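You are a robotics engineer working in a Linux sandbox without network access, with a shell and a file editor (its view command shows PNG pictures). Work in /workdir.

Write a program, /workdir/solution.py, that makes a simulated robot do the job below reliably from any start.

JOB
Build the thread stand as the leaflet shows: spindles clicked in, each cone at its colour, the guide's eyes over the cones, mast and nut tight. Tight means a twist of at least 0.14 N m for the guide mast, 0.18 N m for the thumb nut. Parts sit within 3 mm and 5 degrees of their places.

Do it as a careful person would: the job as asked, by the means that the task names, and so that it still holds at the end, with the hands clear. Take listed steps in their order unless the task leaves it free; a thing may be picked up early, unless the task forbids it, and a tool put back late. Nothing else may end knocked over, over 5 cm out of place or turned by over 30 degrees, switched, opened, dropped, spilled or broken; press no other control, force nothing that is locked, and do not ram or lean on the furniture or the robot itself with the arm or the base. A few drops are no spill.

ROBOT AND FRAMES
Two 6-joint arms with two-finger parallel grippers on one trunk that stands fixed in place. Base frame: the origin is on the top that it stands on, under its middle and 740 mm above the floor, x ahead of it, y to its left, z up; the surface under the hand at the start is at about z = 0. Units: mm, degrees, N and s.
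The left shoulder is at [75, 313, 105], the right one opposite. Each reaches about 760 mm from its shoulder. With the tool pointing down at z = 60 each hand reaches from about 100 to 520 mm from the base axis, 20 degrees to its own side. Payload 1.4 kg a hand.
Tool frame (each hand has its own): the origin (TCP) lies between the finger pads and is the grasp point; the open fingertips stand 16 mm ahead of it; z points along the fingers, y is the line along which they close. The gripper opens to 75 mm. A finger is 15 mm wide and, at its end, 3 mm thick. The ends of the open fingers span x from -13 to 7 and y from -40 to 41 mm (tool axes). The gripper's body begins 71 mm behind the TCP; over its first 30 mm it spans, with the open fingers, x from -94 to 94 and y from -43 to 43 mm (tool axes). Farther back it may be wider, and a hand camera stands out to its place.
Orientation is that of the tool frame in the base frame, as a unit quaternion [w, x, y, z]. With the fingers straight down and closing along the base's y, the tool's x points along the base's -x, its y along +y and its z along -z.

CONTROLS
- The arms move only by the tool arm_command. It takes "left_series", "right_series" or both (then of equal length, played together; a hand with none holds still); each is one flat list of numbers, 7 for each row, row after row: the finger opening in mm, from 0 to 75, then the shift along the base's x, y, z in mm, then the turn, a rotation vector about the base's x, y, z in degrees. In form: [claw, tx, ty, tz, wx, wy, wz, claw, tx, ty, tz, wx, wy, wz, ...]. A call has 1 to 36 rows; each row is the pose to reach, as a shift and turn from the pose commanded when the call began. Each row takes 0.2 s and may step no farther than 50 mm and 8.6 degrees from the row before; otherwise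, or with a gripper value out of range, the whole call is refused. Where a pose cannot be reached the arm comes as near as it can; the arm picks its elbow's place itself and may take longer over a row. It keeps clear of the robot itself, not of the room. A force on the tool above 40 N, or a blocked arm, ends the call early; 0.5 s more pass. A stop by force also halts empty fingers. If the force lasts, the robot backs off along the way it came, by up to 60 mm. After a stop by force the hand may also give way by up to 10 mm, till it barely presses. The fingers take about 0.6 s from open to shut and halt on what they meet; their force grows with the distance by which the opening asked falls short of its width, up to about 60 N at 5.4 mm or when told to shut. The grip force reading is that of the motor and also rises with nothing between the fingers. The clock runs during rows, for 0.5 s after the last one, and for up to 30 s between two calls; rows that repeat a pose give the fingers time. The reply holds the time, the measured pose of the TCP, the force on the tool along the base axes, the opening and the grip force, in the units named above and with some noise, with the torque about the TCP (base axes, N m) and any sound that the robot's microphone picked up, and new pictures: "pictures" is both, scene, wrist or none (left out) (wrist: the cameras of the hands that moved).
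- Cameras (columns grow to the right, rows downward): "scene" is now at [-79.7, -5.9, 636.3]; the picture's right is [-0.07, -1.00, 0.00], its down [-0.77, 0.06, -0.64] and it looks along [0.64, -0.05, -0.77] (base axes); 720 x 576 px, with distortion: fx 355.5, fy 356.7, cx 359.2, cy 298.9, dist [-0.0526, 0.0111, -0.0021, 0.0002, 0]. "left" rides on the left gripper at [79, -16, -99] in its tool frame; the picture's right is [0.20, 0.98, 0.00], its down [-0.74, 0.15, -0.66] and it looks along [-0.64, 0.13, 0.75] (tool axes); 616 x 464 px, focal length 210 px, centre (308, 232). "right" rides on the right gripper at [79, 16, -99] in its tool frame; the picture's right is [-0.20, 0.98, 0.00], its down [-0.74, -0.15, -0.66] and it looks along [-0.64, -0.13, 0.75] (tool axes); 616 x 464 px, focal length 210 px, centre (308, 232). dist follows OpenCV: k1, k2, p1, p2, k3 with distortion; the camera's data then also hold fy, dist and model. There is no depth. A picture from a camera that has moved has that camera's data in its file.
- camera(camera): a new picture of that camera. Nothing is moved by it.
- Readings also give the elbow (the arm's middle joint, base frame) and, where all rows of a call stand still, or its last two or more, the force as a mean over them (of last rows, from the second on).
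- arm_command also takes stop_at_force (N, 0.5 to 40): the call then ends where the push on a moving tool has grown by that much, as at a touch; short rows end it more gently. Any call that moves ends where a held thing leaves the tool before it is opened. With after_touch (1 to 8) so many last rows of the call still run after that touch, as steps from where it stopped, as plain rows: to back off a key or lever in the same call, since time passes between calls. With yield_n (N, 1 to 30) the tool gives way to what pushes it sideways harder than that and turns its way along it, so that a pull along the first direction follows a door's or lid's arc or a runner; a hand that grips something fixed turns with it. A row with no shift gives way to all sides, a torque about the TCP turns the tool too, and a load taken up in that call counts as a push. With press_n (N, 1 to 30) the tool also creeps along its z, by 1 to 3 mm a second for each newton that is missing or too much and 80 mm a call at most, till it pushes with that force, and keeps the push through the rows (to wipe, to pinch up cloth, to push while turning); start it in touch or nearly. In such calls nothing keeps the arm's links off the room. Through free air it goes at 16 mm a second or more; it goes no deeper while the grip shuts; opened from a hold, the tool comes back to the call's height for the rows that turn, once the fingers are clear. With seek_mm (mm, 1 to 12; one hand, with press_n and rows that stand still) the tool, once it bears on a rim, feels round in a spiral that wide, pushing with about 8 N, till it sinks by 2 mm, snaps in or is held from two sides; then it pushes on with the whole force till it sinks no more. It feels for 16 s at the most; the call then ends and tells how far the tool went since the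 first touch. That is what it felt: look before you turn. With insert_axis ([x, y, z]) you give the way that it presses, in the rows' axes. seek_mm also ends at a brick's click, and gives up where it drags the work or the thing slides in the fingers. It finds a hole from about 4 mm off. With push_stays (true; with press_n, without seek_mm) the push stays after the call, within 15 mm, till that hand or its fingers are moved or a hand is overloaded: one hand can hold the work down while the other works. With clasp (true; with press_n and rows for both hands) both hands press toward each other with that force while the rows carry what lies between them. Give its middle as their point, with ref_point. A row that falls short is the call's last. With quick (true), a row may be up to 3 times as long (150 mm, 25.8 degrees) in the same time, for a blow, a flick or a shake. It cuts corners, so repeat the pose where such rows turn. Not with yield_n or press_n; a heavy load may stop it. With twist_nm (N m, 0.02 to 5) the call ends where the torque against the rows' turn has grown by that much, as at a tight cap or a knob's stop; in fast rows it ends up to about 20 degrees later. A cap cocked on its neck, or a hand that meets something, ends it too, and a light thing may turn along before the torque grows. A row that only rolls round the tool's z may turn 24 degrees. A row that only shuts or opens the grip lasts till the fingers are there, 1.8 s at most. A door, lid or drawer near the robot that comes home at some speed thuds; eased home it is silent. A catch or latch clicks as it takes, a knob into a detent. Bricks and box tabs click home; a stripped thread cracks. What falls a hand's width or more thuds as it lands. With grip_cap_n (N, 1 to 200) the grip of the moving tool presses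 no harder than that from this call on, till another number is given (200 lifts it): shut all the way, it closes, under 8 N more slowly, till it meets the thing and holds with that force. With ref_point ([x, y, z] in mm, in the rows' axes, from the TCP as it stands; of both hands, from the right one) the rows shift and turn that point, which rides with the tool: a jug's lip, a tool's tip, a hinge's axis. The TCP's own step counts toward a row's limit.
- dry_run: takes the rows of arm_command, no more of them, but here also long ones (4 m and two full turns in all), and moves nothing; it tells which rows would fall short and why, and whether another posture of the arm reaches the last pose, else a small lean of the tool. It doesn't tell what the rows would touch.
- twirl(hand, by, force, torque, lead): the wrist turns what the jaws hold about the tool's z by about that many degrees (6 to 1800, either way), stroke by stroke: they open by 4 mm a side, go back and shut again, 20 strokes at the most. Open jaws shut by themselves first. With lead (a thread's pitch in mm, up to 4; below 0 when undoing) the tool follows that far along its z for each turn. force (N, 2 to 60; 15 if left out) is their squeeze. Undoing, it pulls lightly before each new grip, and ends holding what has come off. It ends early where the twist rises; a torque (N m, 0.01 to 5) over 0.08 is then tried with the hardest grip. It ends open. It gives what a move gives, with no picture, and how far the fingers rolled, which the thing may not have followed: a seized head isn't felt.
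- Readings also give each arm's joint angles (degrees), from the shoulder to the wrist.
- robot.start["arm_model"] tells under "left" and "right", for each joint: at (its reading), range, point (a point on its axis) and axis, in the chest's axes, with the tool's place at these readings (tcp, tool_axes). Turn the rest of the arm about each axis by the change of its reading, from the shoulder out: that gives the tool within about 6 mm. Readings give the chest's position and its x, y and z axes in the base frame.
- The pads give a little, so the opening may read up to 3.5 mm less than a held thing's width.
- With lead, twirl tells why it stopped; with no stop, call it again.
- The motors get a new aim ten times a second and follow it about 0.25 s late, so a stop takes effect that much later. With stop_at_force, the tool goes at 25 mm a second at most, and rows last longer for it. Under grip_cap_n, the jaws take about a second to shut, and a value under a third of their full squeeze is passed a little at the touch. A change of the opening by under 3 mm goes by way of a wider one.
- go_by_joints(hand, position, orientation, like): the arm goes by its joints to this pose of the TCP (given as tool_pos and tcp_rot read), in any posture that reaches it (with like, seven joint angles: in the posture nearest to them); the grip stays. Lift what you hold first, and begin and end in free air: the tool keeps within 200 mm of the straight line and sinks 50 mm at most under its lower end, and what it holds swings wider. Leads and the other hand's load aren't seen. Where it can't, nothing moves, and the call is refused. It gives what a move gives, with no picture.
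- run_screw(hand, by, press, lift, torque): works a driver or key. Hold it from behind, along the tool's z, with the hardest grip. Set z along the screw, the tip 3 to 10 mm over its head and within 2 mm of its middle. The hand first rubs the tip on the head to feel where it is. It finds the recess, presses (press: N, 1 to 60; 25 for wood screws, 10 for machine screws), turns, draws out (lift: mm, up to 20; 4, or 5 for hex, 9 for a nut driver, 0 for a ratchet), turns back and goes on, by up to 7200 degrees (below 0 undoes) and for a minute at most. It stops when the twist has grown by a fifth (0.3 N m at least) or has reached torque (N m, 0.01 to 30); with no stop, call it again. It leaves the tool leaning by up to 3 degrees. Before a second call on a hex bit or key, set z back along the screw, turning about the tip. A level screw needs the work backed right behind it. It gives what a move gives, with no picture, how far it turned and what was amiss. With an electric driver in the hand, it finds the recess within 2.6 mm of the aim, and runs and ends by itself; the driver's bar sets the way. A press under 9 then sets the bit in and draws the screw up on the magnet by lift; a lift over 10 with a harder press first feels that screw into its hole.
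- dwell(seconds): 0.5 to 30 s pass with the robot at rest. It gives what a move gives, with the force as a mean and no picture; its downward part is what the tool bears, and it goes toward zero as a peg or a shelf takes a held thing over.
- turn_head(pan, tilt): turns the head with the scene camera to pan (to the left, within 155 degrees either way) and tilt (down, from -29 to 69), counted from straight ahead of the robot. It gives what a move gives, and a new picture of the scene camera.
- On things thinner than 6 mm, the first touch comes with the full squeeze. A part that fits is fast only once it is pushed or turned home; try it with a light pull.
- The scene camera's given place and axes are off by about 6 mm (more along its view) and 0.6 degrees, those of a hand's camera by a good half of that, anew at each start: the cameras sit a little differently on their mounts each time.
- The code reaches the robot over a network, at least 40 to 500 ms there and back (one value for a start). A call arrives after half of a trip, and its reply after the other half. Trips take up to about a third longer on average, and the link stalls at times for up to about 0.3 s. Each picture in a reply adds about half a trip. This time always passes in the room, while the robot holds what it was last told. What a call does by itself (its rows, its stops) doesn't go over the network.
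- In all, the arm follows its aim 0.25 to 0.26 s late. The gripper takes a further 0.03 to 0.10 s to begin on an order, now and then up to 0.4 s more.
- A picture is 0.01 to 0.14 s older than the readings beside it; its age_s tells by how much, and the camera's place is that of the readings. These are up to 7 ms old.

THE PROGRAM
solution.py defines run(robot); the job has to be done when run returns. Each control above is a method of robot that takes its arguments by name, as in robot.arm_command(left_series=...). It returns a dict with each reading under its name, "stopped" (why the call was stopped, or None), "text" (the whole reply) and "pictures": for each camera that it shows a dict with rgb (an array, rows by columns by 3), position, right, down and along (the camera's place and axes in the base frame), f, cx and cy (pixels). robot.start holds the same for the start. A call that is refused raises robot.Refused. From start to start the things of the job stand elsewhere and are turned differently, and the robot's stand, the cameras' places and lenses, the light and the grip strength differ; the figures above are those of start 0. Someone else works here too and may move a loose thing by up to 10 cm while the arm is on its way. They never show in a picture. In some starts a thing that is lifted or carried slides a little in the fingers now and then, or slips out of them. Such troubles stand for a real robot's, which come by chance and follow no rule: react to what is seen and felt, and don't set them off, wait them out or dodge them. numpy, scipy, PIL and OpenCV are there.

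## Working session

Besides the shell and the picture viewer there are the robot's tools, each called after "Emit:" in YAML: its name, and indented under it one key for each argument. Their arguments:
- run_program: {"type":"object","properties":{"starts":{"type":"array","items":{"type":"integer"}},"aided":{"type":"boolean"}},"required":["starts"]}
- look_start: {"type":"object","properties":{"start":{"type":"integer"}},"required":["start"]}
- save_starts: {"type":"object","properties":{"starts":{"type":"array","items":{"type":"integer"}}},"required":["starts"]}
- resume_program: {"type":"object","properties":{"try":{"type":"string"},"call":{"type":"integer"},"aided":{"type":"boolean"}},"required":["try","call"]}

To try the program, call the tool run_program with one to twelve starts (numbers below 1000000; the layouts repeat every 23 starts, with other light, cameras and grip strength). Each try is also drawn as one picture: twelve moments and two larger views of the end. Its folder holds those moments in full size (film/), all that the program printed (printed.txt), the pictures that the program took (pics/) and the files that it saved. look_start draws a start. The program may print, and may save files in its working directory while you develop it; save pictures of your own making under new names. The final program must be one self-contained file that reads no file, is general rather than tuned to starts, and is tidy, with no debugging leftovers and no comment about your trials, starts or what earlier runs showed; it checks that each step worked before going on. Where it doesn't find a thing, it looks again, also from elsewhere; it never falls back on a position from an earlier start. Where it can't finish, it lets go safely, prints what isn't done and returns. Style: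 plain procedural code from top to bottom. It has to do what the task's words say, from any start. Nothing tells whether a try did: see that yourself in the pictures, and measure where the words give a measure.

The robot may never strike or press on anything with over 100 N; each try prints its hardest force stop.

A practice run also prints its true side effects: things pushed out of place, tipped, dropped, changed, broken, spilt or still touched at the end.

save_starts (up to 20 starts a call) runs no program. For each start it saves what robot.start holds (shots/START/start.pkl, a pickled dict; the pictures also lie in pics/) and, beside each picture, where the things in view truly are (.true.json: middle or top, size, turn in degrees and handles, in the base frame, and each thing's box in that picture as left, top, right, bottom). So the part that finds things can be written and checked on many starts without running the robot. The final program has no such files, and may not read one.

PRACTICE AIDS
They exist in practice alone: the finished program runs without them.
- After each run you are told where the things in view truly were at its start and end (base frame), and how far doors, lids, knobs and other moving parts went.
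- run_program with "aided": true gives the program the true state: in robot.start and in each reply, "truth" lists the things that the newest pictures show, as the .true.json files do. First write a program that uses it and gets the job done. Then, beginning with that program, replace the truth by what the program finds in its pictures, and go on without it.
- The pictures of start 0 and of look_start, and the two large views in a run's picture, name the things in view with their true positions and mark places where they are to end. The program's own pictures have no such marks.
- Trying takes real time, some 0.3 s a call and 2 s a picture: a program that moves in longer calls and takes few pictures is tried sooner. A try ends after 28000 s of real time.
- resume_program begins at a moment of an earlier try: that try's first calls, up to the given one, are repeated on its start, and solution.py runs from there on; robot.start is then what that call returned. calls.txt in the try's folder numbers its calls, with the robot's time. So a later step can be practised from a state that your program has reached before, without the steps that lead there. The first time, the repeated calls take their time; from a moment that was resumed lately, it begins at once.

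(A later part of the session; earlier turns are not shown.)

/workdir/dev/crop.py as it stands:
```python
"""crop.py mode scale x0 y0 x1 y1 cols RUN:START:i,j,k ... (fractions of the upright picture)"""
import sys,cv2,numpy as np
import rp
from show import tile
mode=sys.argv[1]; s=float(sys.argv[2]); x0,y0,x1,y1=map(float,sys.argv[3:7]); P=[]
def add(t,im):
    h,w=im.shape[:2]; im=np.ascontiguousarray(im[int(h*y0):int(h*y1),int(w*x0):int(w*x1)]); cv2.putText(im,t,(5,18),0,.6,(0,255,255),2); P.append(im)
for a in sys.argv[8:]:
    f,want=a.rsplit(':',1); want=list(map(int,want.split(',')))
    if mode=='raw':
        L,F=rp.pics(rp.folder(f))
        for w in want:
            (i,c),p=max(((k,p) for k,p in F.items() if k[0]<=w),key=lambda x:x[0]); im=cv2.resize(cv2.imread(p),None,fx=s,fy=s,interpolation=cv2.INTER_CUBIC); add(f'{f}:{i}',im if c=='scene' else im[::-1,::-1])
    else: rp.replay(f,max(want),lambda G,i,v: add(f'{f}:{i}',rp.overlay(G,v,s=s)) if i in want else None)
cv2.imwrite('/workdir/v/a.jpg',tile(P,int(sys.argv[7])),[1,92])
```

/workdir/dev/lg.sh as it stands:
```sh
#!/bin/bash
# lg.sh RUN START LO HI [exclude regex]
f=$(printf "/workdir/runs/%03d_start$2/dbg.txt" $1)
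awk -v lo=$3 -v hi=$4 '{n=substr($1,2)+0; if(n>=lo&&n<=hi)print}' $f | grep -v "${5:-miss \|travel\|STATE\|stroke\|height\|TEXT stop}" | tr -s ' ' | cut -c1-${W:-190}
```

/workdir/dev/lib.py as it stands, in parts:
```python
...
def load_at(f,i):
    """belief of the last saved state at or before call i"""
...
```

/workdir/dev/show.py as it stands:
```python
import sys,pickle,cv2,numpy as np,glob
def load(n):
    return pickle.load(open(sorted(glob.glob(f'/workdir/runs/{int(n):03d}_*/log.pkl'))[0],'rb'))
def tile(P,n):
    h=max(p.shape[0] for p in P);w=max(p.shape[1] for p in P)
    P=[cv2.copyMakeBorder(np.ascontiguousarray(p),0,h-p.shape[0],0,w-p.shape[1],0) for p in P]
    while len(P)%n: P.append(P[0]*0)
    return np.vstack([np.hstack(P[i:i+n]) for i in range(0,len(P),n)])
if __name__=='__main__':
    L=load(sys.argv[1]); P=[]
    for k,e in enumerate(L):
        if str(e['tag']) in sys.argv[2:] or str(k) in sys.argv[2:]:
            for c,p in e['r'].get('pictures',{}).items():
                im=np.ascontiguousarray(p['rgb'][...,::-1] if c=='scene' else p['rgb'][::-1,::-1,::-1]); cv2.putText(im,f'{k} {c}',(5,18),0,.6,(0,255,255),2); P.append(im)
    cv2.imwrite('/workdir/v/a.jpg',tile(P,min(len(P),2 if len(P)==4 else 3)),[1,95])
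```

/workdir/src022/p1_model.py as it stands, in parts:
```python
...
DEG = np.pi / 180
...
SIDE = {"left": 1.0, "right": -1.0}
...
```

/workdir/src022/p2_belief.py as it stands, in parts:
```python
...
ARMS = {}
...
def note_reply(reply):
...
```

```bash
cd /workdir; export OMP_NUM_THREADS=1; ls runs/022_start148; grep -n "TROUBLE\|DROPPING\|TEXT\|GAVE" runs/022_start148/dbg.txt | grep -v "TEXT stop.*twist\|snap" | cut -c1-220 | head -70
```

```text
calls.txt
dbg.txt
film
film.png
log.pkl
pics
printed.txt
solution.py
state_1002.pkl
state_1073.pkl
state_1075.pkl
state_1078.pkl
state_1149.pkl
state_1267.pkl
state_1270.pkl
state_1320.pkl
state_1331.pkl
state_135.pkl
state_1402.pkl
state_1416.pkl
state_1489.pkl
state_1503.pkl
state_1592.pkl
state_1610.pkl
state_1661.pkl
state_1674.pkl
state_1832.pkl
state_1835.pkl
state_214.pkl
state_243.pkl
state_258.pkl
state_354.pkl
state_386.pkl
state_414.pkl
state_440.pkl
state_469.pkl
state_494.pkl
state_51.pkl
state_517.pkl
state_545.pkl
state_563.pkl
state_640.pkl
state_645.pkl
state_739.pkl
state_790.pkl
state_931.pkl
155:[135] TROUBLE the mast does not go on
267:[258] TROUBLE the left arm was stopped: stopped in row 19 (left hand): the held thing left the tool; the commanded pose is now the measured one
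607:[562] DROPPING adapter 2 travel [540.2  262.64 144.01]
608:[563] TEXT heard: thud
609:[563] TROUBLE practice drop
676:[640] TROUBLE the left arm was stopped: stopped in row 16 (left hand): the force on the tool passed its limit at 40 N (the readings are from after the stop); the commanded pose is now the measured one
681:[645] TROUBLE the left arm was stopped: stopped in row 14 (left hand): the force on the tool passed its limit at 40 N (the readings are from after the stop); the commanded pose is now the measured one
817:[790] TROUBLE the left arm was stopped: stopped in row 32 (left hand): the force on the tool passed its limit at 40 N (the readings are from after the stop); the commanded pose is now the measured one
939:[930] TEXT the left forearm leant on something, up to 34 N
940:[931] TEXT the left forearm leant on something, up to 6 N
941:[931] TROUBLE the left arm was stopped: stopped in row 24 (left hand): the arm was blocked (forearm on something outside); the commanded pose is now the measured one
1004:[1001] TEXT the left forearm leant on something, up to 30 N
1005:[1002] TROUBLE the left arm was stopped: stopped in row 28 (left hand): the arm was blocked (forearm on something outside); the commanded pose is now the measured one
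1068:[1072] TEXT the left forearm leant on something, up to 34 N
1069:[1073] TROUBLE the left arm was stopped: stopped in row 25 (left hand): the arm was blocked; the commanded pose is now the measured one
1071:[1073] GAVE UP adapter too many calls
1077:[1078] TROUBLE the left arm was stopped: stopped in row 26 (left hand): the force on the tool passed its limit at 40 N (the readings are from after the stop); the commanded pose is now the measured one
1140:[1148] TEXT the left forearm leant on something, up to 11 N
1141:[1149] TROUBLE the left arm was stopped: stopped in row 22 (left hand): the arm was blocked (forearm on something outside); the commanded pose is now the measured one
1262:[1270] TROUBLE the left arm was stopped: stopped in row 28 (left hand): the force on the tool passed its limit at 40 N (the readings are from after the stop); the commanded pose is now the measured one
1324:[1329] DROPPING red lift [ 597.15 -314.4    12.96]
1325:[1331] TROUBLE practice drop
1401:[1414] DROPPING green lift [ 522.92 -209.05   27.42]
1402:[1416] TROUBLE practice drop
1484:[1502] DROPPING yellow travel [ 508.99 -144.29  238.56]
1485:[1503] TEXT heard: thud
1486:[1503] TROUBLE practice drop
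1586:[1609] TEXT heard: thud
1587:[1610] TROUBLE the right arm was stopped: stopped in row 8 (right hand): the held thing left the tool; the commanded pose is now the measured one
1654:[1673] DROPPING nut travel [ 348.61 -151.44  259.16]
1655:[1674] TEXT heard: thud
1656:[1674] TROUBLE practice drop
```

```bash
cd /workdir; cat src/p5*.py; cat dev/lib.py
```

```text
# ------------------------------------------------------------------ room to move

WALL = (np.array([850.0, 0, 400]), np.eye(3)), np.array([100.0, 1500, 500])
KEEP_OFF = np.c_[POSTS[:, :6], [(85, 65, 35), (300, 24, 24)] + [(108, 58, 58)] * 2 + [(58, 38, 36)] * 4]


def skin_of(kind):
    """Points on a part's surface, as balls without size."""
    points = []
    for row in FRUSTA[kind]:
        across = np.linalg.svd(row[None, 3:6])[2][1:]
        for share in np.linspace(0, 1, int(row[6] / 30) + 2):
            radius = row[7] + share * (row[8] - row[7])
            points.append(row[:3] + share * row[6] * row[3:6] + radius * ring(radius, 14)[::1 + 2 * (radius < 9), :2] @ across)
    return np.pad(np.vstack(points), ((0, 0), (0, 1)))


SKIN = {kind: skin_of(kind) for kind in SHAPES}


def held_by(hand):
    return next((name for name, part in PARTS.items() if part["holder"] == hand), None)


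def surroundings(*without):
    """What an arm has to keep clear of: frusta and boxes."""
    boxes = [WALL, *BOXES.values()]
    if "plate" in PARTS:
        boxes.append((raised(part_pose("plate"), -PLATE_TOP / 2), np.array([PLATE_HALF, PLATE_HALF, PLATE_TOP / 2])))
    if "rack" in PARTS:
        boxes.append((raised(part_pose("rack"), -RACK_TOP / 2), RACK_HALF))
    return standing_frusta("rack", *without), boxes


def gaps_to(balls, world):
    """The least gap between the balls and each frustum, each box and, last, the table."""
    (frusta, boxes), centres = world, balls[:, :3]
    feet, axis, length = frusta[:, :3], frusta[:, 3:6], frusta[:, 6]
    level = centres @ axis.T - (feet * axis).sum(1)
    radial = np.sqrt(abs((centres ** 2).sum(1)[:, None] - 2 * centres @ feet.T + (feet ** 2).sum(1) - level ** 2))
    out = radial - frusta[:, 7] - (frusta[:, 8] - frusta[:, 7]) * np.clip(level / length, 0, 1)
    over = np.maximum(-level, level - length)
    gaps = [np.where((out > 0) & (over > 0), np.sqrt(out ** 2 + over ** 2), np.maximum(out, over))]
    for (middle, axes), half in boxes:
        beyond = abs((centres - middle) @ axes) - half
        gaps.append(norm(np.maximum(beyond, 0), axis=1) + np.minimum(beyond.max(1), 0))
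    return (np.column_stack(gaps + [centres[:, 2]]) - balls[:, 3:]).min(0)


def self_room(hand, joints, gap):
    """A measure like a gap that falls to zero where the robot would no longer let the arm come nearer to its body."""
    (upper, fore, wrist, tool), (body, fingers) = links(hand, joints), hand_balls(hand, gap)
    body[body[:, 0] < 0, 3] += 10
    outer = np.vstack([placed(wrist, LINK_BALLS[2]), placed(tool, np.vstack([body, fingers]))])
    every = np.vstack([outer, placed(fore, LINK_BALLS[1]), placed(upper, LINK_BALLS[0][-2:])])
    own = np.array([[*upper[0], *upper[1][:, 2], UPPER_ARM[2], 36, 16]])
    return 3 * (min(gaps_to(every, (KEEP_OFF, []))[:-1].min(), gaps_to(outer, (own, []))[0]) - 11)


def upper_arm_room(balls, world):
    return gaps_to(balls, (world[0][:-len(POSTS)], world[1])).min() - 8


def room_for(hand):
    """A function that tells the least gap around this arm and its load, for any joint angles."""
    held, other, gap = held_by(hand), ARMS[OTHER[hand]], max(ARMS[hand]["gap"], ARMS[hand]["grip"])
    frusta, boxes = surroundings(held)
    balls = np.vstack(arm_balls(OTHER[hand], other["joints"], other["gap"]))
    balls = np.vstack([balls[balls[:, 3] > 15], balls[balls[:, 3] <= 15][::8] + [0, 0, 0, 14]])
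    drums = np.c_[balls[:, :3] - balls[:, 3:] * UP, np.tile(UP, (len(balls), 1)), balls[:, 3:] * [2, 1, 1]]
    world = np.vstack([drums, frusta]), boxes
    load = placed(own_pose(held), SKIN[PARTS[held]["kind"]]) if held else np.zeros((0, 4))

    def room(joints):
        upper, *rest = arm_balls(hand, joints, gap)
        return min(gaps_to(np.vstack(rest + [placed(pose_at(hand, joints), load)]), world).min(),
                   upper_arm_room(upper, world), self_room(hand, joints, gap))
    return room


# ------------------------------------------------------------------ moving the arms

ROBOT = {}
STIFFNESS = np.array([80.0, 80, 80, 40, 10, 10])
FRICTION = np.array([0.4, 0.5, 0.45, 0.5, 0.75, 0.7]) * DEG
LOAD_FRICTION = np.array([0, 0.07, 0.07, 0.35, 0.3, 0]) * DEG
PARKED = {hand: np.array([135 * side, 30, 45, 80, 0, 0]) * DEG for hand, side in SIDE.items()}
FOLDED = np.array([-12, 78, 72, 0, 0]) * DEG
JOINT_SETS = np.array(list(np.ndindex(*[2] * 6))[1:], bool)


class Trouble(Exception):
    """A step did not go as it should."""


def act(control, **arguments):
    try:
        reply = getattr(ROBOT["robot"], control)(**arguments)
    except ROBOT["robot"].Refused as refusal:
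        raise Trouble(f"the robot refused a call: {refusal}")
    note_reply(reply)
    ROBOT["heard"] += "".join(line for line in reply["text"].splitlines() if line.startswith("heard"))
    return reply


def start_arms(robot):
    ROBOT.update(robot=robot, heard="", pan=None)
    note_reply(robot.start)
    for arm in ARMS.values():
        arm.update(command=arm["joints"], grip=75.0, width=0.0, ease=np.zeros(6), friction=np.ones(6), failed=[])


def stride(hand, first, second):
    """The step between two sets of joint angles, in full rows."""
    (a, a_axes), (b, b_axes) = forward(hand, first), forward(hand, second)
    angle = np.arccos(min((np.sum(a_axes * b_axes) - 1) / 2, 1))
    return max(norm(b - a) / 48, angle / (8.3 * DEG), abs(second - first).max() / (12 * DEG))


def play(hand, commands, **options):
    """Sends joint commands as rows of tool poses."""
    arm = ARMS[hand]
    rows = [arm["command"]]
    for command in commands:
        length = stride(hand, rows[-1], command)
        rows += list(np.linspace(rows[-1], command, 2 if length < 1 else int(1.5 * length) + 2)[1:])
    for first in range(1, len(rows), 36):
        start, series = forward(hand, rows[first - 1]), []
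        for command in rows[first:first + 36]:
            place, axes = forward(hand, command)
            series += [arm["grip"], *(place - start[0]), *(turn_vector(axes @ start[1].T) / DEG)]
        reply = act("arm_command", **{hand + "_series": [float(number) for number in series]}, **options)
        arm["command"] = command
        if reply["stopped"]:
            take_stand(hand, arm["joints"])
            if "twist_nm" in options and "torque" in reply["stopped"]:
                break
            raise Trouble(f"the {hand} arm was stopped: {reply['stopped']}")
        if "out of reach" in reply["text"]:
            take_stand(hand, arm["joints"])
            if stride(hand, command, arm["joints"]) > 1:
                raise Trouble(f"the {hand} arm can't get there")
            return play(hand, rows[first + 36:], **options) if rows[first + 36:] else reply
    return reply


def take_stand(hand, joints):
    """Sets the commanded pose outright, as rows only ever add to it."""
    ARMS[hand]["command"] = joints
    place, axes = forward(hand, joints)
    try:
        act("go_by_joints", hand=hand, position=place.tolist(),
            orientation=np.roll(Rotation.from_matrix(axes).as_quat(), 1).tolist())
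    except Trouble:
        pass


def set_grip(hand, opening, force=200):
    ARMS[hand]["grip"] = opening
    play(hand, [ARMS[hand]["command"]], grip_cap_n=force)


def leads(hand, joints, changes):
    """How far the commands must run ahead of joints that move by these changes, to overcome their friction."""
    arm = ARMS[hand]
    friction = arm["friction"] * (FRICTION + LOAD_FRICTION * abs(weight_torques(joints)))
    return arm["ease"] + friction * np.clip(changes / (0.003 * DEG), -1, 1)


def led(hand, path):
    """The commands that take the joints along a path."""
    changes = np.diff([ARMS[hand]["joints"], *path], axis=0)
    return [joints + leads(hand, joints, change) for joints, change in zip(path, changes)]


def follow(hand, path, learn=True):
    """Leads the joints along a path, a point a row, and leaves them at ease. In free air it learns their friction."""
    arm, commands = ARMS[hand], led(hand, path)
    rest = path[-1] + arm["ease"]
    play(hand, commands + [commands[-1]] * 2 + [rest])
    if learn and abs(path[-1] - arm["joints"]).max() < 3 * DEG:
        way = np.sign(commands[-1] - rest) * (abs(commands[-1] - rest) > 0.2 * DEG)
        short = np.clip(path[-1] - arm["joints"], -DEG, DEG) * abs(way)
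        arm["ease"] = np.clip(arm["ease"] + 0.45 * short, -2 * DEG, 2 * DEG)
        arm["friction"] = np.clip(arm["friction"] + 0.12 * way * short / DEG, 0.5, 2)


def paced(hand, points, speed):
    """Points along a path, one for each row, at a share of the full speed and with gentle ends."""
    along = np.cumsum([0] + [stride(hand, a, b) + 1e-6 for a, b in zip(points, points[1:])])
    count, steps = 0, np.zeros(1)
    while steps.sum() < along[-1]:
        count += 1
        steps = np.minimum(np.minimum(0.3 * np.arange(1, count + 1), 0.07 * np.arange(count, 0, -1) ** 1.7), 0.93 * speed)
    stops = np.cumsum(steps) / steps.sum() * along[-1]
    return np.transpose([np.interp(stops, along, column) for column in np.transpose(points)])


def straight(hand, goal, speed=0.5):
    """The path that takes the tool straight to a pose."""
    place, axes = tool_pose(hand)
    shift, spin = goal[0] - place, turn_vector(goal[1] @ axes.T)
    points = [joints_for(hand, (place + share * shift, turn(share * spin) @ axes)) for share in np.linspace(0, 1, 9)]
    return paced(hand, np.clip(points, JOINT_LOW, JOINT_HIGH), speed)


def lifted(hand, joints, height):
    """The arm raised by a height, with the tool swung outward as far as the wrist needs for that."""
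    place, axes = raised(forward(hand, joints), height)
    for swing in np.arange(0, 90, 2) * DEG:
        found = inverse(hand, (place, turn(-swing * rot_z(joints[0])[:, 1]) @ axes))
        if found[3] <= max(JOINT_HIGH[3] - 2 * DEG, joints[3] + 1e-6) and found[2] >= min(32 * DEG, joints[2] - 1e-6):
            break
    return np.clip(found, JOINT_LOW, JOINT_HIGH)


def joined(hand, corners):
    """Closely spaced joint angles along the straight lines between some."""
    return [joints for a, b in zip(corners, corners[1:]) for joints in np.linspace(a, b, int(2 * stride(hand, a, b)) + 3)]


def travel(hand, goal):
    """Goes up, across and down to these joint angles, no higher than the things on the way ask for, or a tall one that is missing.

    To and from its parking place the arm swings round folded, since what stands beside the table is not known.
    """
    room, ends, best = room_for(hand), (ARMS[hand]["joints"], goal), (-np.inf, None)
    least = [min(room(end), 14) - 4 for end in ends]
    via = [np.r_[85 * DEG * SIDE[hand], FOLDED]] if max(end[0] * SIDE[hand] for end in ends) > 120 * DEG else []
    for level in range(240 if set(missing()) & {"mast", "rack", *COLOURS} else 0, 481, 40):
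        rises = [max(level - forward(hand, end)[0][2], 0) for end in ends]
        legs = [[lifted(hand, end, height) for height in np.linspace(0, rise, int(rise / 25) + 2)]
                for end, rise in zip(ends, rises)]
        across = joined(hand, [legs[0][-1], *via, legs[1][-1]])
        spare = min([min(map(room, across)) - 28] + [2 * (min(map(room, leg)) - low) for leg, low in zip(legs, least)])
        if spare > best[0] + 1:
            best = spare, legs[0] + across + legs[1][::-1]
        if spare > 0:
            break
    dbg("  travel", hand, level, best[0])
    if best[0] < -22:
        raise Trouble(f"there is no clear way for the {hand} arm")
    ARMS[hand]["ease"] *= 0.5
    follow(hand, paced(hand, best[1], 1.0), learn=False)
    take_stand(hand, ARMS[hand]["command"])


def parked(hand):
    return abs(ARMS[hand]["joints"] - PARKED[hand]).max() < 5 * DEG


def park(hand):
    if not parked(hand):
        travel(hand, PARKED[hand])


def park_high(hand):
    """Parks an arm by a way that passes over anything that may stand on the table."""
    joints = ARMS[hand]["joints"]
    corners = [lifted(hand, joints, height) for height in range(0, 181, 30)]
    corners += [np.r_[joints[0], FOLDED], np.r_[0.8 * PARKED[hand][0], FOLDED], PARKED[hand]]
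    follow(hand, paced(hand, joined(hand, corners), 1.0), learn=False)
    take_stand(hand, ARMS[hand]["command"])


def jacobian(hand, joints, point):
    """How a point that rides with the tool shifts, and how the tool turns, with each joint."""
    back = invert(pose_at(hand, joints))
    moves = [chain(pose_at(hand, joints + 1e-5 * unit), back) for unit in np.eye(6)]
    return np.transpose([np.r_[place + axes @ point - point, axes[2, 1], axes[0, 2], axes[1, 0]]
                         for place, axes in moves]) / 1e-5


def nudge(hand, point, miss, allowed):
    """Takes out a small miss (shift, turn) at a point with as few joints as will do, since each one that moves adds scatter."""
    rates, miss = allowed @ jacobian(hand, ARMS[hand]["joints"], point), allowed @ miss
    options = []
    for chosen in JOINT_SETS:
        change = np.zeros(6)
        change[chosen] = np.linalg.solve(rates[:, chosen].T @ rates[:, chosen] + np.eye(chosen.sum()) / (3 * DEG) ** 2,
                                         rates[:, chosen].T @ miss)
        options.append((norm(miss - rates @ change) ** 2 + norm(0.08 * DEG * rates[:, chosen]) ** 2, change))
    change = min(options, key=lambda option: option[0])[1]
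    slack = np.clip(ARMS[hand]["slack"] + change / (0.1 * DEG), -1, 1) - ARMS[hand]["slack"]
    follow(hand, (ARMS[hand]["joints"] + change - 0.7 * value(hand)[12:18] * slack)[None])


def pushing(hand, joints, point, force, torque=(0, 0, 0)):
    """What to add to the joint commands so that the tool exerts a force (N) and a torque (N m) at a point."""
    return jacobian(hand, joints, point).T @ np.r_[np.divide(force, 1000), torque] / STIFFNESS


def relax(hand):
    play(hand, [ARMS[hand]["joints"] + ARMS[hand]["ease"]])


import os,sys,glob,pickle,json,time
sys.path.insert(0,'/workdir/dev')
from show import tile
for _f in sorted(glob.glob('/workdir/src/p*.py')): exec(compile(open(_f).read(),_f,'exec'))
def dbg(*a):
    if os.environ.get("ECHO"): print(*a)
    NOTES.append(a)
NOTES=[]
np.set_printoptions(suppress=True,linewidth=190,precision=2)
def ortho(view,name,rgb,w=40,z0=-8,z1=None,s=6,draw=True):
    kind=PARTS[name]['kind'];pose=PARTS[name]['fit']['pose'] if PARTS[name].get('fit') else part_pose(name); eye=camera_pose(view)[0]
    z1=z1 or HEIGHT[kind]+8; c=pose[0]+pose[1][:,2]*(z0+z1)/2
    d=(c-eye)/norm(c-eye); u=np.cross(d,pose[1][:,2]);u/=norm(u); v=np.cross(u,d); hh=max((z1-z0)/2,w*.8)
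    a,b=np.meshgrid(np.arange(-w,w,1/s),np.arange(hh,-hh,-1/s))
    im=cv2.remap(np.ascontiguousarray(rgb[...,::-1]),np.float32(pixels_of(view,c+a[...,None]*u+b[...,None]*v)),None,cv2.INTER_CUBIC); im=(255*(im/255)**.7).astype(np.uint8)
    if draw:
      for X in outline(view,kind,pose,standing_frusta(name))[0]:
        r=X-eye; Y=eye+r*((c-eye)@d)/(r@d)-c; cv2.circle(im,(int((Y@u+w)*s+.5),int((hh-Y@v)*s+.5)),1,(255,0,255),-1)
    return im
def overlay(view,rgb,names=None,s=1):
    im=np.ascontiguousarray(rgb[...,::-1]).copy(); im[cv2.Canny(view['hidden'].astype(np.uint8)*255,50,100)>0]=(255,255,0); im=cv2.resize(im,None,fx=s,fy=s,interpolation=cv2.INTER_CUBIC)
    for n in names or PARTS:
        X=outline(view,PARTS[n]['kind'],part_pose(n),standing_frusta(n))[0]
        for u,v in ((pixels_of(view,X)+.5)*s).astype(int): im[v:v+1+(s>1),u:u+1+(s>1)]=(255,0,255)
    return im if view['camera']=='scene' else np.ascontiguousarray(im[::-1,::-1])
def report():
    sd=np.sqrt(np.diag(BELIEF['cov']))
    for h in SIDE:
        sc=np.r_[np.full(18,1/DEG),1,1,1,np.full(3,1/DEG),1,1,1,np.full(3,1/DEG)]; v=value(h)*sc; s=sd[BELIEF['slots'][h]]*sc
        print(h,'off',v[:6],'flex',v[7:11],'play',v[12:18],'seat',v[18:24],'foot',v[24:],'sd',s[18:21])
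    print('scene',value('scene')*np.r_[1,1,1,np.full(3,1/DEG)],'plate',part_pose('plate')[0],heading(part_pose('plate')[1])/DEG)
def load_at(f,i):
    """belief of the last saved state at or before call i"""
    import rp
    d=rp.folder(f); n=max(k for k in (int(x.split('_')[-1][:-4]) for x in glob.glob(d+'/state_*.pkl')) if k<=i); S=pickle.load(open(f'{d}/state_{n}.pkl','rb'))
    start_belief(); EMPTY_SPOTS.clear(); row=S.pop('RACK_HOLES',None)
    for k,v in S.items():
        if k in globals(): globals()[k].clear(); (globals()[k].extend if isinstance(v,list) else globals()[k].update)(v)
    if row is not None:
        for p in PARTS.values(): p['unsure']=False
        (m,ax),_=BOXES.pop('rack'); set_part('rack','rack',(np.r_[m[:2],RACK_TOP],ax),pose_spread(3,.1,.1,2))
        for s in RACK_HOLES:
            if not PARTS[s].get('handled'): set_part(s,'spindle',(RACK_HOLES[s]-PIN*UP,np.eye(3)),pose_spread(.3,.2,.2,0),'rack',PIN)
    for p in PARTS.values(): p.setdefault('close_ups',0)
    global LOG,FILES,AT
    LOG,FILES=rp.pics(d); AT=n
def view_at(i):
    global AT
    for e in LOG[AT+1:i+1]:
        if e['r']: note_reply(e['r'])
    AT=i; c=next(iter(LOG[i]['r']['pictures'])); rgb=cv2.imread(FILES[i,c])[...,::-1]
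    v=make_view(c,dict(LOG[i]['r']['pictures'][c],rgb=rgb)); v['raw']=rgb; return v
def zoom(v,name,size=400,s=2):
    im=overlay(v,v['raw'],[name] if name in PARTS else ['plate'],s); c=pixels_of(v,middle_of(PART_KINDS[name],part_pose(name)) if name in PARTS else LOST[name])*s
    if v['camera']!='scene': c=np.array(im.shape[1::-1])-c
    return cv2.getRectSubPix(im,(size,size),tuple(map(float,np.clip(c,0,im.shape[1::-1]))))
```

```bash
cd /workdir; export OMP_NUM_THREADS=1; W=200 dev/lg.sh 22 148 560 795 "miss " | cut -c1-170 | grep -v "look left\|look right" | head -90; cat > dev/q2.py <<'EOF'
from lib import *
import rp
f=sys.argv[1]
for i in map(int,sys.argv[2:]):
    load_at(f,i-1)
    for e in LOG[1:i+1]:
        if e['r']: note_reply(e['r'])
        if e['r'] and e['r'].get('stopped') and e is not None: last={h:ARMS[h]['joints']/DEG for h in SIDE},e['r']
    print(i,last[0],last[1]['left_tool_pos'],last[1]['left_elbow'],last[1]['left_wrist_force'])
EOF
sed -i 's/for e in LOG\[1:i+1\]/for e in rp.pics(rp.folder(f))[0][1:i+1]/' dev/q2.py; python3 dev/q2.py 22:148 640 645 790 931 1002 1078 1270
```

```text
[561] held 33.20 0 [-0.18 0. 0.86 0.41 3.15 0.62]
[561] travel left 160 6.10
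[562] DROPPING adapter 2 travel [540.2 262.64 144.01]
[563] TEXT heard: thud
[563] TROUBLE practice drop
[563] STATE adapter [56. 56. 10.]
[569] glance []
[569] travel left 0 55.78
[572] look scene plate:Y pad 2:Y pad 3:Y adapter 0:Y pad 1:Y adapter 1:Y nut:Y pad 0:Y guide:Y green:Y adapter 3:Y blue:Y red:Y yellow:Y spindle 3:Y spindle 2:Y mast:Y sp
[572] find adapter 2 scene False (0.4, 0.29, 228, 679, 16, 99, -4)
[574] look scene plate:N(0.33/0.33/0.7/1.5) pad 2:N(0.33/0.47/0.8/0.5) pad 3:N(0.30/0.74/0.7/2.2) adapter 0:N(0.17/0.60/1.0/0.4) pad 1:N(0.24/0.64/0.8/0.5) adapter 1:N(0.
[574] find guide scene True (1.14, 0.72, 390, -242, 8, 0, -168) (0.3, 0.21, 561, 169, 8, 0, 67)
[574] find adapter 0 scene True (1.2, 0.76, 264, 325, 17, 0, -152) (1.15, 0.79, 561, 169, 17, 0, 145)
[574] find adapter 2 scene True (1.25, 0.8, 564, 169, 16, 99, 12) (1.21, 0.79, 561, 169, 17, 0, 142) (0.9, 0.58, 558, 169, 16, 99, -152)
[574] find adapter 3 scene False
[574] find nut scene True (1.07, 0.69, 243, -350, 12, 0, -57)
[576] look scene plate:Y pad 2:Y pad 3:Y nut:Y adapter 1:Y pad 1:Y pad 0:Y adapter 0:Y guide:Y green:Y adapter 2:Y blue:Y adapter 3:Y red:Y yellow:Y spindle 3:Y spindle 2
[578] look scene plate:Y pad 2:Y pad 3:Y adapter 0:Y pad 1:Y adapter 1:Y nut:Y pad 0:Y guide:Y adapter 2:Y green:Y adapter 3:Y blue:Y red:Y yellow:Y spindle 3:Y spindle 2
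[579] glance []
[579] travel left 0 7.44
[582] travel left 120 7.80
[585] travel left 120 3.47
[588] find adapter 2 left False (0.55, 0.23, 569, 171, 13, 98, 48) (0.43, 0.17, 564, 165, 14, 98, -36) (0.38, 0.12, 564, 165, 14, 82, 140)
[588] travel left 120 5.47
[591] look scene plate:Y pad 2:Y pad 3:Y adapter 0:Y pad 1:Y adapter 1:Y nut:Y pad 0:Y guide:Y green:Y adapter 3:Y blue:Y red:Y yellow:Y spindle 3:Y spindle 2:Y mast:Y sp
[591] find adapter 2 scene False (0.43, 0.33, 219, 679, 16, 99, -4) (0.3, 0.26, 510, 679, 16, 99, -2) (0.27, 0.2, 687, 676, 16, 99, -3)
[593] look scene plate:Y pad 2:Y pad 3:Y adapter 0:Y pad 1:Y adapter 1:Y pad 0:Y nut:Y guide:Y green:Y adapter 3:Y red:Y spindle 3:Y spindle 2:Y mast:Y spindle 1:Y spindl
[593] find adapter 2 scene False (0.37, 0.34, 153, 679, 16, 99, -3) (0.37, 0.31, 174, 679, 16, 99, -4) (0.28, 0.27, 114, 679, 16, 99, -3)
[595] look scene plate:Y pad 2:Y pad 3:Y nut:Y adapter 1:Y pad 1:Y pad 0:Y adapter 0:Y guide:Y green:Y blue:Y adapter 3:Y red:Y yellow:Y spindle 3:Y spindle 2:Y mast:Y sp
[595] find adapter 2 scene False
[597] look scene plate:Y pad 2:Y pad 3:Y adapter 0:Y pad 1:Y adapter 1:Y nut:Y pad 0:Y guide:Y green:Y adapter 3:Y blue:Y red:Y yellow:Y spindle 3:Y spindle 2:Y mast:Y sp
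[597] find adapter 2 scene False (0.44, 0.34, 207, 676, 16, 99, -6) (0.24, 0.18, 684, 676, 16, 99, -1)
[597] travel left 0 8.96
[600] find adapter 2 left False
[600] travel left 0 11.76
[603] find adapter 2 left False
[603] travel left 0 4.05
[606] find adapter 2 left False
[606] travel left 0 40.22
[608] travel right 240 11.38
[612] find adapter 2 right False
[612] travel right 240 12.08
[615] travel left 0 49.67
[618] find adapter 2 left False
[618] travel left 240 5.60
[621] find adapter 2 left False
[621] travel left 160 2.65
[624] travel right 0 16.28
[627] find adapter 2 right False
[627] travel right 0 19.05
[630] find adapter 2 right False
[630] travel right 0 38.62
[632] travel left 0 9.15
[635] find adapter 2 left False
[635] travel left 0 9.02
[638] find adapter 2 left False (0.5, 0.38, 483, 664, 16, 99, 24) (0.24, 0.2, 477, 679, 16, 99, -5)
[638] travel left 0 55.35
[639] STOPPED stopped in row 16 (left hand): the force on the tool passed its limit at 40 N (the readings are from after the stop); the commanded pose is now the measured
[640] TROUBLE the left arm was stopped: stopped in row 16 (left hand): the force on the tool passed its limit at 40 N (the readings are from after the stop); the commande
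[640] STATE adapter [56. 56. 10.]
[643] glance []
[643] travel left 0 55.37
[644] STOPPED stopped in row 14 (left hand): the force on the tool passed its limit at 40 N (the readings are from after the stop); the commanded pose is now the measured
[645] TROUBLE the left arm was stopped: stopped in row 14 (left hand): the force on the tool passed its limit at 40 N (the readings are from after the stop); the commande
[645] STATE adapter [56. 56. 10.]
[648] glance []
[648] travel left 0 55.37
[651] look scene plate:Y pad 2:Y pad 3:Y adapter 0:Y pad 1:Y adapter 1:Y nut:Y pad 0:Y guide:Y green:Y adapter 3:Y blue:Y red:Y yellow:Y spindle 3:Y spindle 2:Y mast:Y sp
[651] find adapter 2 scene False (0.39, 0.3, 216, 676, 16, 99, -3) (0.25, 0.24, 513, 679, 16, 99, -3) (0.24, 0.17, 684, 676, 16, 99, -1)
[653] look scene plate:Y pad 2:Y pad 3:Y adapter 0:Y pad 1:Y adapter 1:Y pad 0:Y nut:Y guide:Y green:Y adapter 3:Y red:Y spindle 3:Y spindle 2:Y mast:Y spindle 1:Y spindl
[653] find adapter 2 scene False (0.32, 0.29, 132, 679, 16, 99, -4) (0.32, 0.28, 177, 679, 16, 99, -5) (0.31, 0.28, 156, 679, 16, 99, -5)
[655] look scene plate:Y pad 2:Y pad 3:Y nut:Y adapter 1:Y pad 1:Y pad 0:Y adapter 0:Y guide:Y green:Y blue:Y adapter 3:Y red:Y yellow:Y spindle 3:Y spindle 2:Y mast:Y sp
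[655] find adapter 2 scene False
[657] look scene plate:Y pad 2:Y pad 3:Y adapter 0:Y pad 1:Y adapter 1:Y nut:Y pad 0:Y guide:Y green:Y adapter 3:Y blue:Y red:Y yellow:Y spindle 3:Y spindle 2:Y mast:Y sp
[657] find adapter 2 scene False (0.43, 0.32, 210, 676, 16, 99, -5) (0.25, 0.18, 684, 676, 16, 99, -4)
[658] glance []
[659] look scene plate:Y pad 2:Y pad 3:Y adapter 0:Y pad 1:Y adapter 1:Y nut:Y pad 0:Y guide:Y green:Y adapter 3:Y blue:Y red:Y yellow:Y spindle 3:Y spindle 2:Y mast:Y sp
[659] find adapter 2 scene False (0.4, 0.31, 210, 676, 16, 99, -6) (0.26, 0.18, 687, 676, 16, 99, -2)
[661] look scene plate:Y pad 2:Y pad 3:Y adapter 0:Y pad 1:Y adapter 1:Y pad 0:Y nut:Y guide:Y green:Y adapter 3:Y red:Y spindle 3:Y spindle 2:Y mast:Y spindle 1:Y spindl
[661] find adapter 2 scene False (0.36, 0.31, 177, 676, 16, 99, -5) (0.34, 0.33, 156, 679, 16, 99, -5) (0.31, 0.3, 135, 679, 16, 99, -1)
[663] look scene plate:Y pad 2:Y pad 3:Y nut:Y adapter 1:Y pad 1:Y pad 0:Y adapter 0:Y guide:Y green:Y blue:Y adapter 3:Y red:Y yellow:Y spindle 3:Y spindle 2:Y mast:Y sp
[663] find adapter 2 scene False
[665] look scene plate:Y pad 2:Y pad 3:Y adapter 0:Y pad 1:Y adapter 1:Y nut:Y pad 0:Y guide:Y green:Y adapter 3:Y blue:Y red:Y yellow:Y spindle 3:Y spindle 2:Y mast:Y sp
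[665] find adapter 2 scene False (0.45, 0.33, 210, 676, 16, 99, -5) (0.23, 0.16, 681, 676, 16, 99, -1)
[665] travel left 0 9.57
[668] find adapter 2 left False
[668] travel left 0 12.74
[671] find adapter 2 left False
[671] travel left 0 4.97
[674] find adapter 2 left False
640 {'left': array([119.77,  16.96,  54.96,  77.69,   0.84,   0.86]), 'right': array([-134.88,   30.52,   44.78,   80.56,   -0.32,   -0.42])} [-134.6, 643.7, 261.1] [12.1, 384.1, 358.0] [-2.4, -0.1, 2.0]
645 {'left': array([117.4 ,  14.15,  59.13,  76.09,   1.32,   0.77]), 'right': array([-134.86,   30.57,   44.69,   80.63,   -0.31,   -0.4 ])} [-115.0, 644.7, 259.8] [21.1, 375.0, 360.8] [-1.8, 0.3, 2.1]
790 {'left': array([123.81,  22.31,  47.01,  80.81,   0.5 ,   0.52]), 'right': array([-134.92,   30.27,   44.69,   80.5 ,   -0.42,   -0.44])} [-167.2, 641.1, 261.7] [-6.8, 400.0, 348.9] [-1.6, 2.0, 2.8]
931 {'left': array([55.51, 50.77, 38.27, 77.95, 37.82, 98.54]), 'right': array([-134.84,   30.05,   45.2 ,   80.24,   -0.27,   -0.24])} [414.2, 696.1, 111.5] [187.1, 485.2, 272.2] [0.1, -0.8, 0.4]
1002 {'left': array([55.29, 55.77, 25.73, 87.61, 37.27, 98.79]), 'right': array([-134.83,   30.48,   44.41,   80.69,   -0.42,   -0.25])} [411.8, 691.6, 121.9] [195.0, 494.9, 255.1] [1.5, 1.3, 0.4]
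1078 {'left': array([118.69,  15.7 ,  56.17,  76.39,   1.5 ,   1.07]), 'right': array([-134.78,   29.62,   45.45,   79.77,   -0.35,   -0.35])} [-126.4, 647.9, 265.0] [16.1, 379.9, 359.1] [-2.0, 1.4, 3.5]
1270 {'left': array([117.7 ,  15.76,  57.04,  76.33,   1.11,   0.84]), 'right': array([-134.81,   30.08,   44.7 ,   80.36,   -0.23,   -0.32])} [-120.7, 649.7, 260.1] [17.0, 381.9, 359.2] [-3.0, 0.5, 2.4]
```

```bash
cd /workdir/dev; export OMP_NUM_THREADS=1; python3 crop.py raw 1 0 0 1 1 2 22:148:593,638,643,648; grep -l "passed its limit\|leant\|blocked" ../runs/0{17,18,19,20,21,22}_*/dbg.txt
```

```text
../runs/018_start85/dbg.txt
../runs/022_start142/dbg.txt
../runs/022_start148/dbg.txt
```

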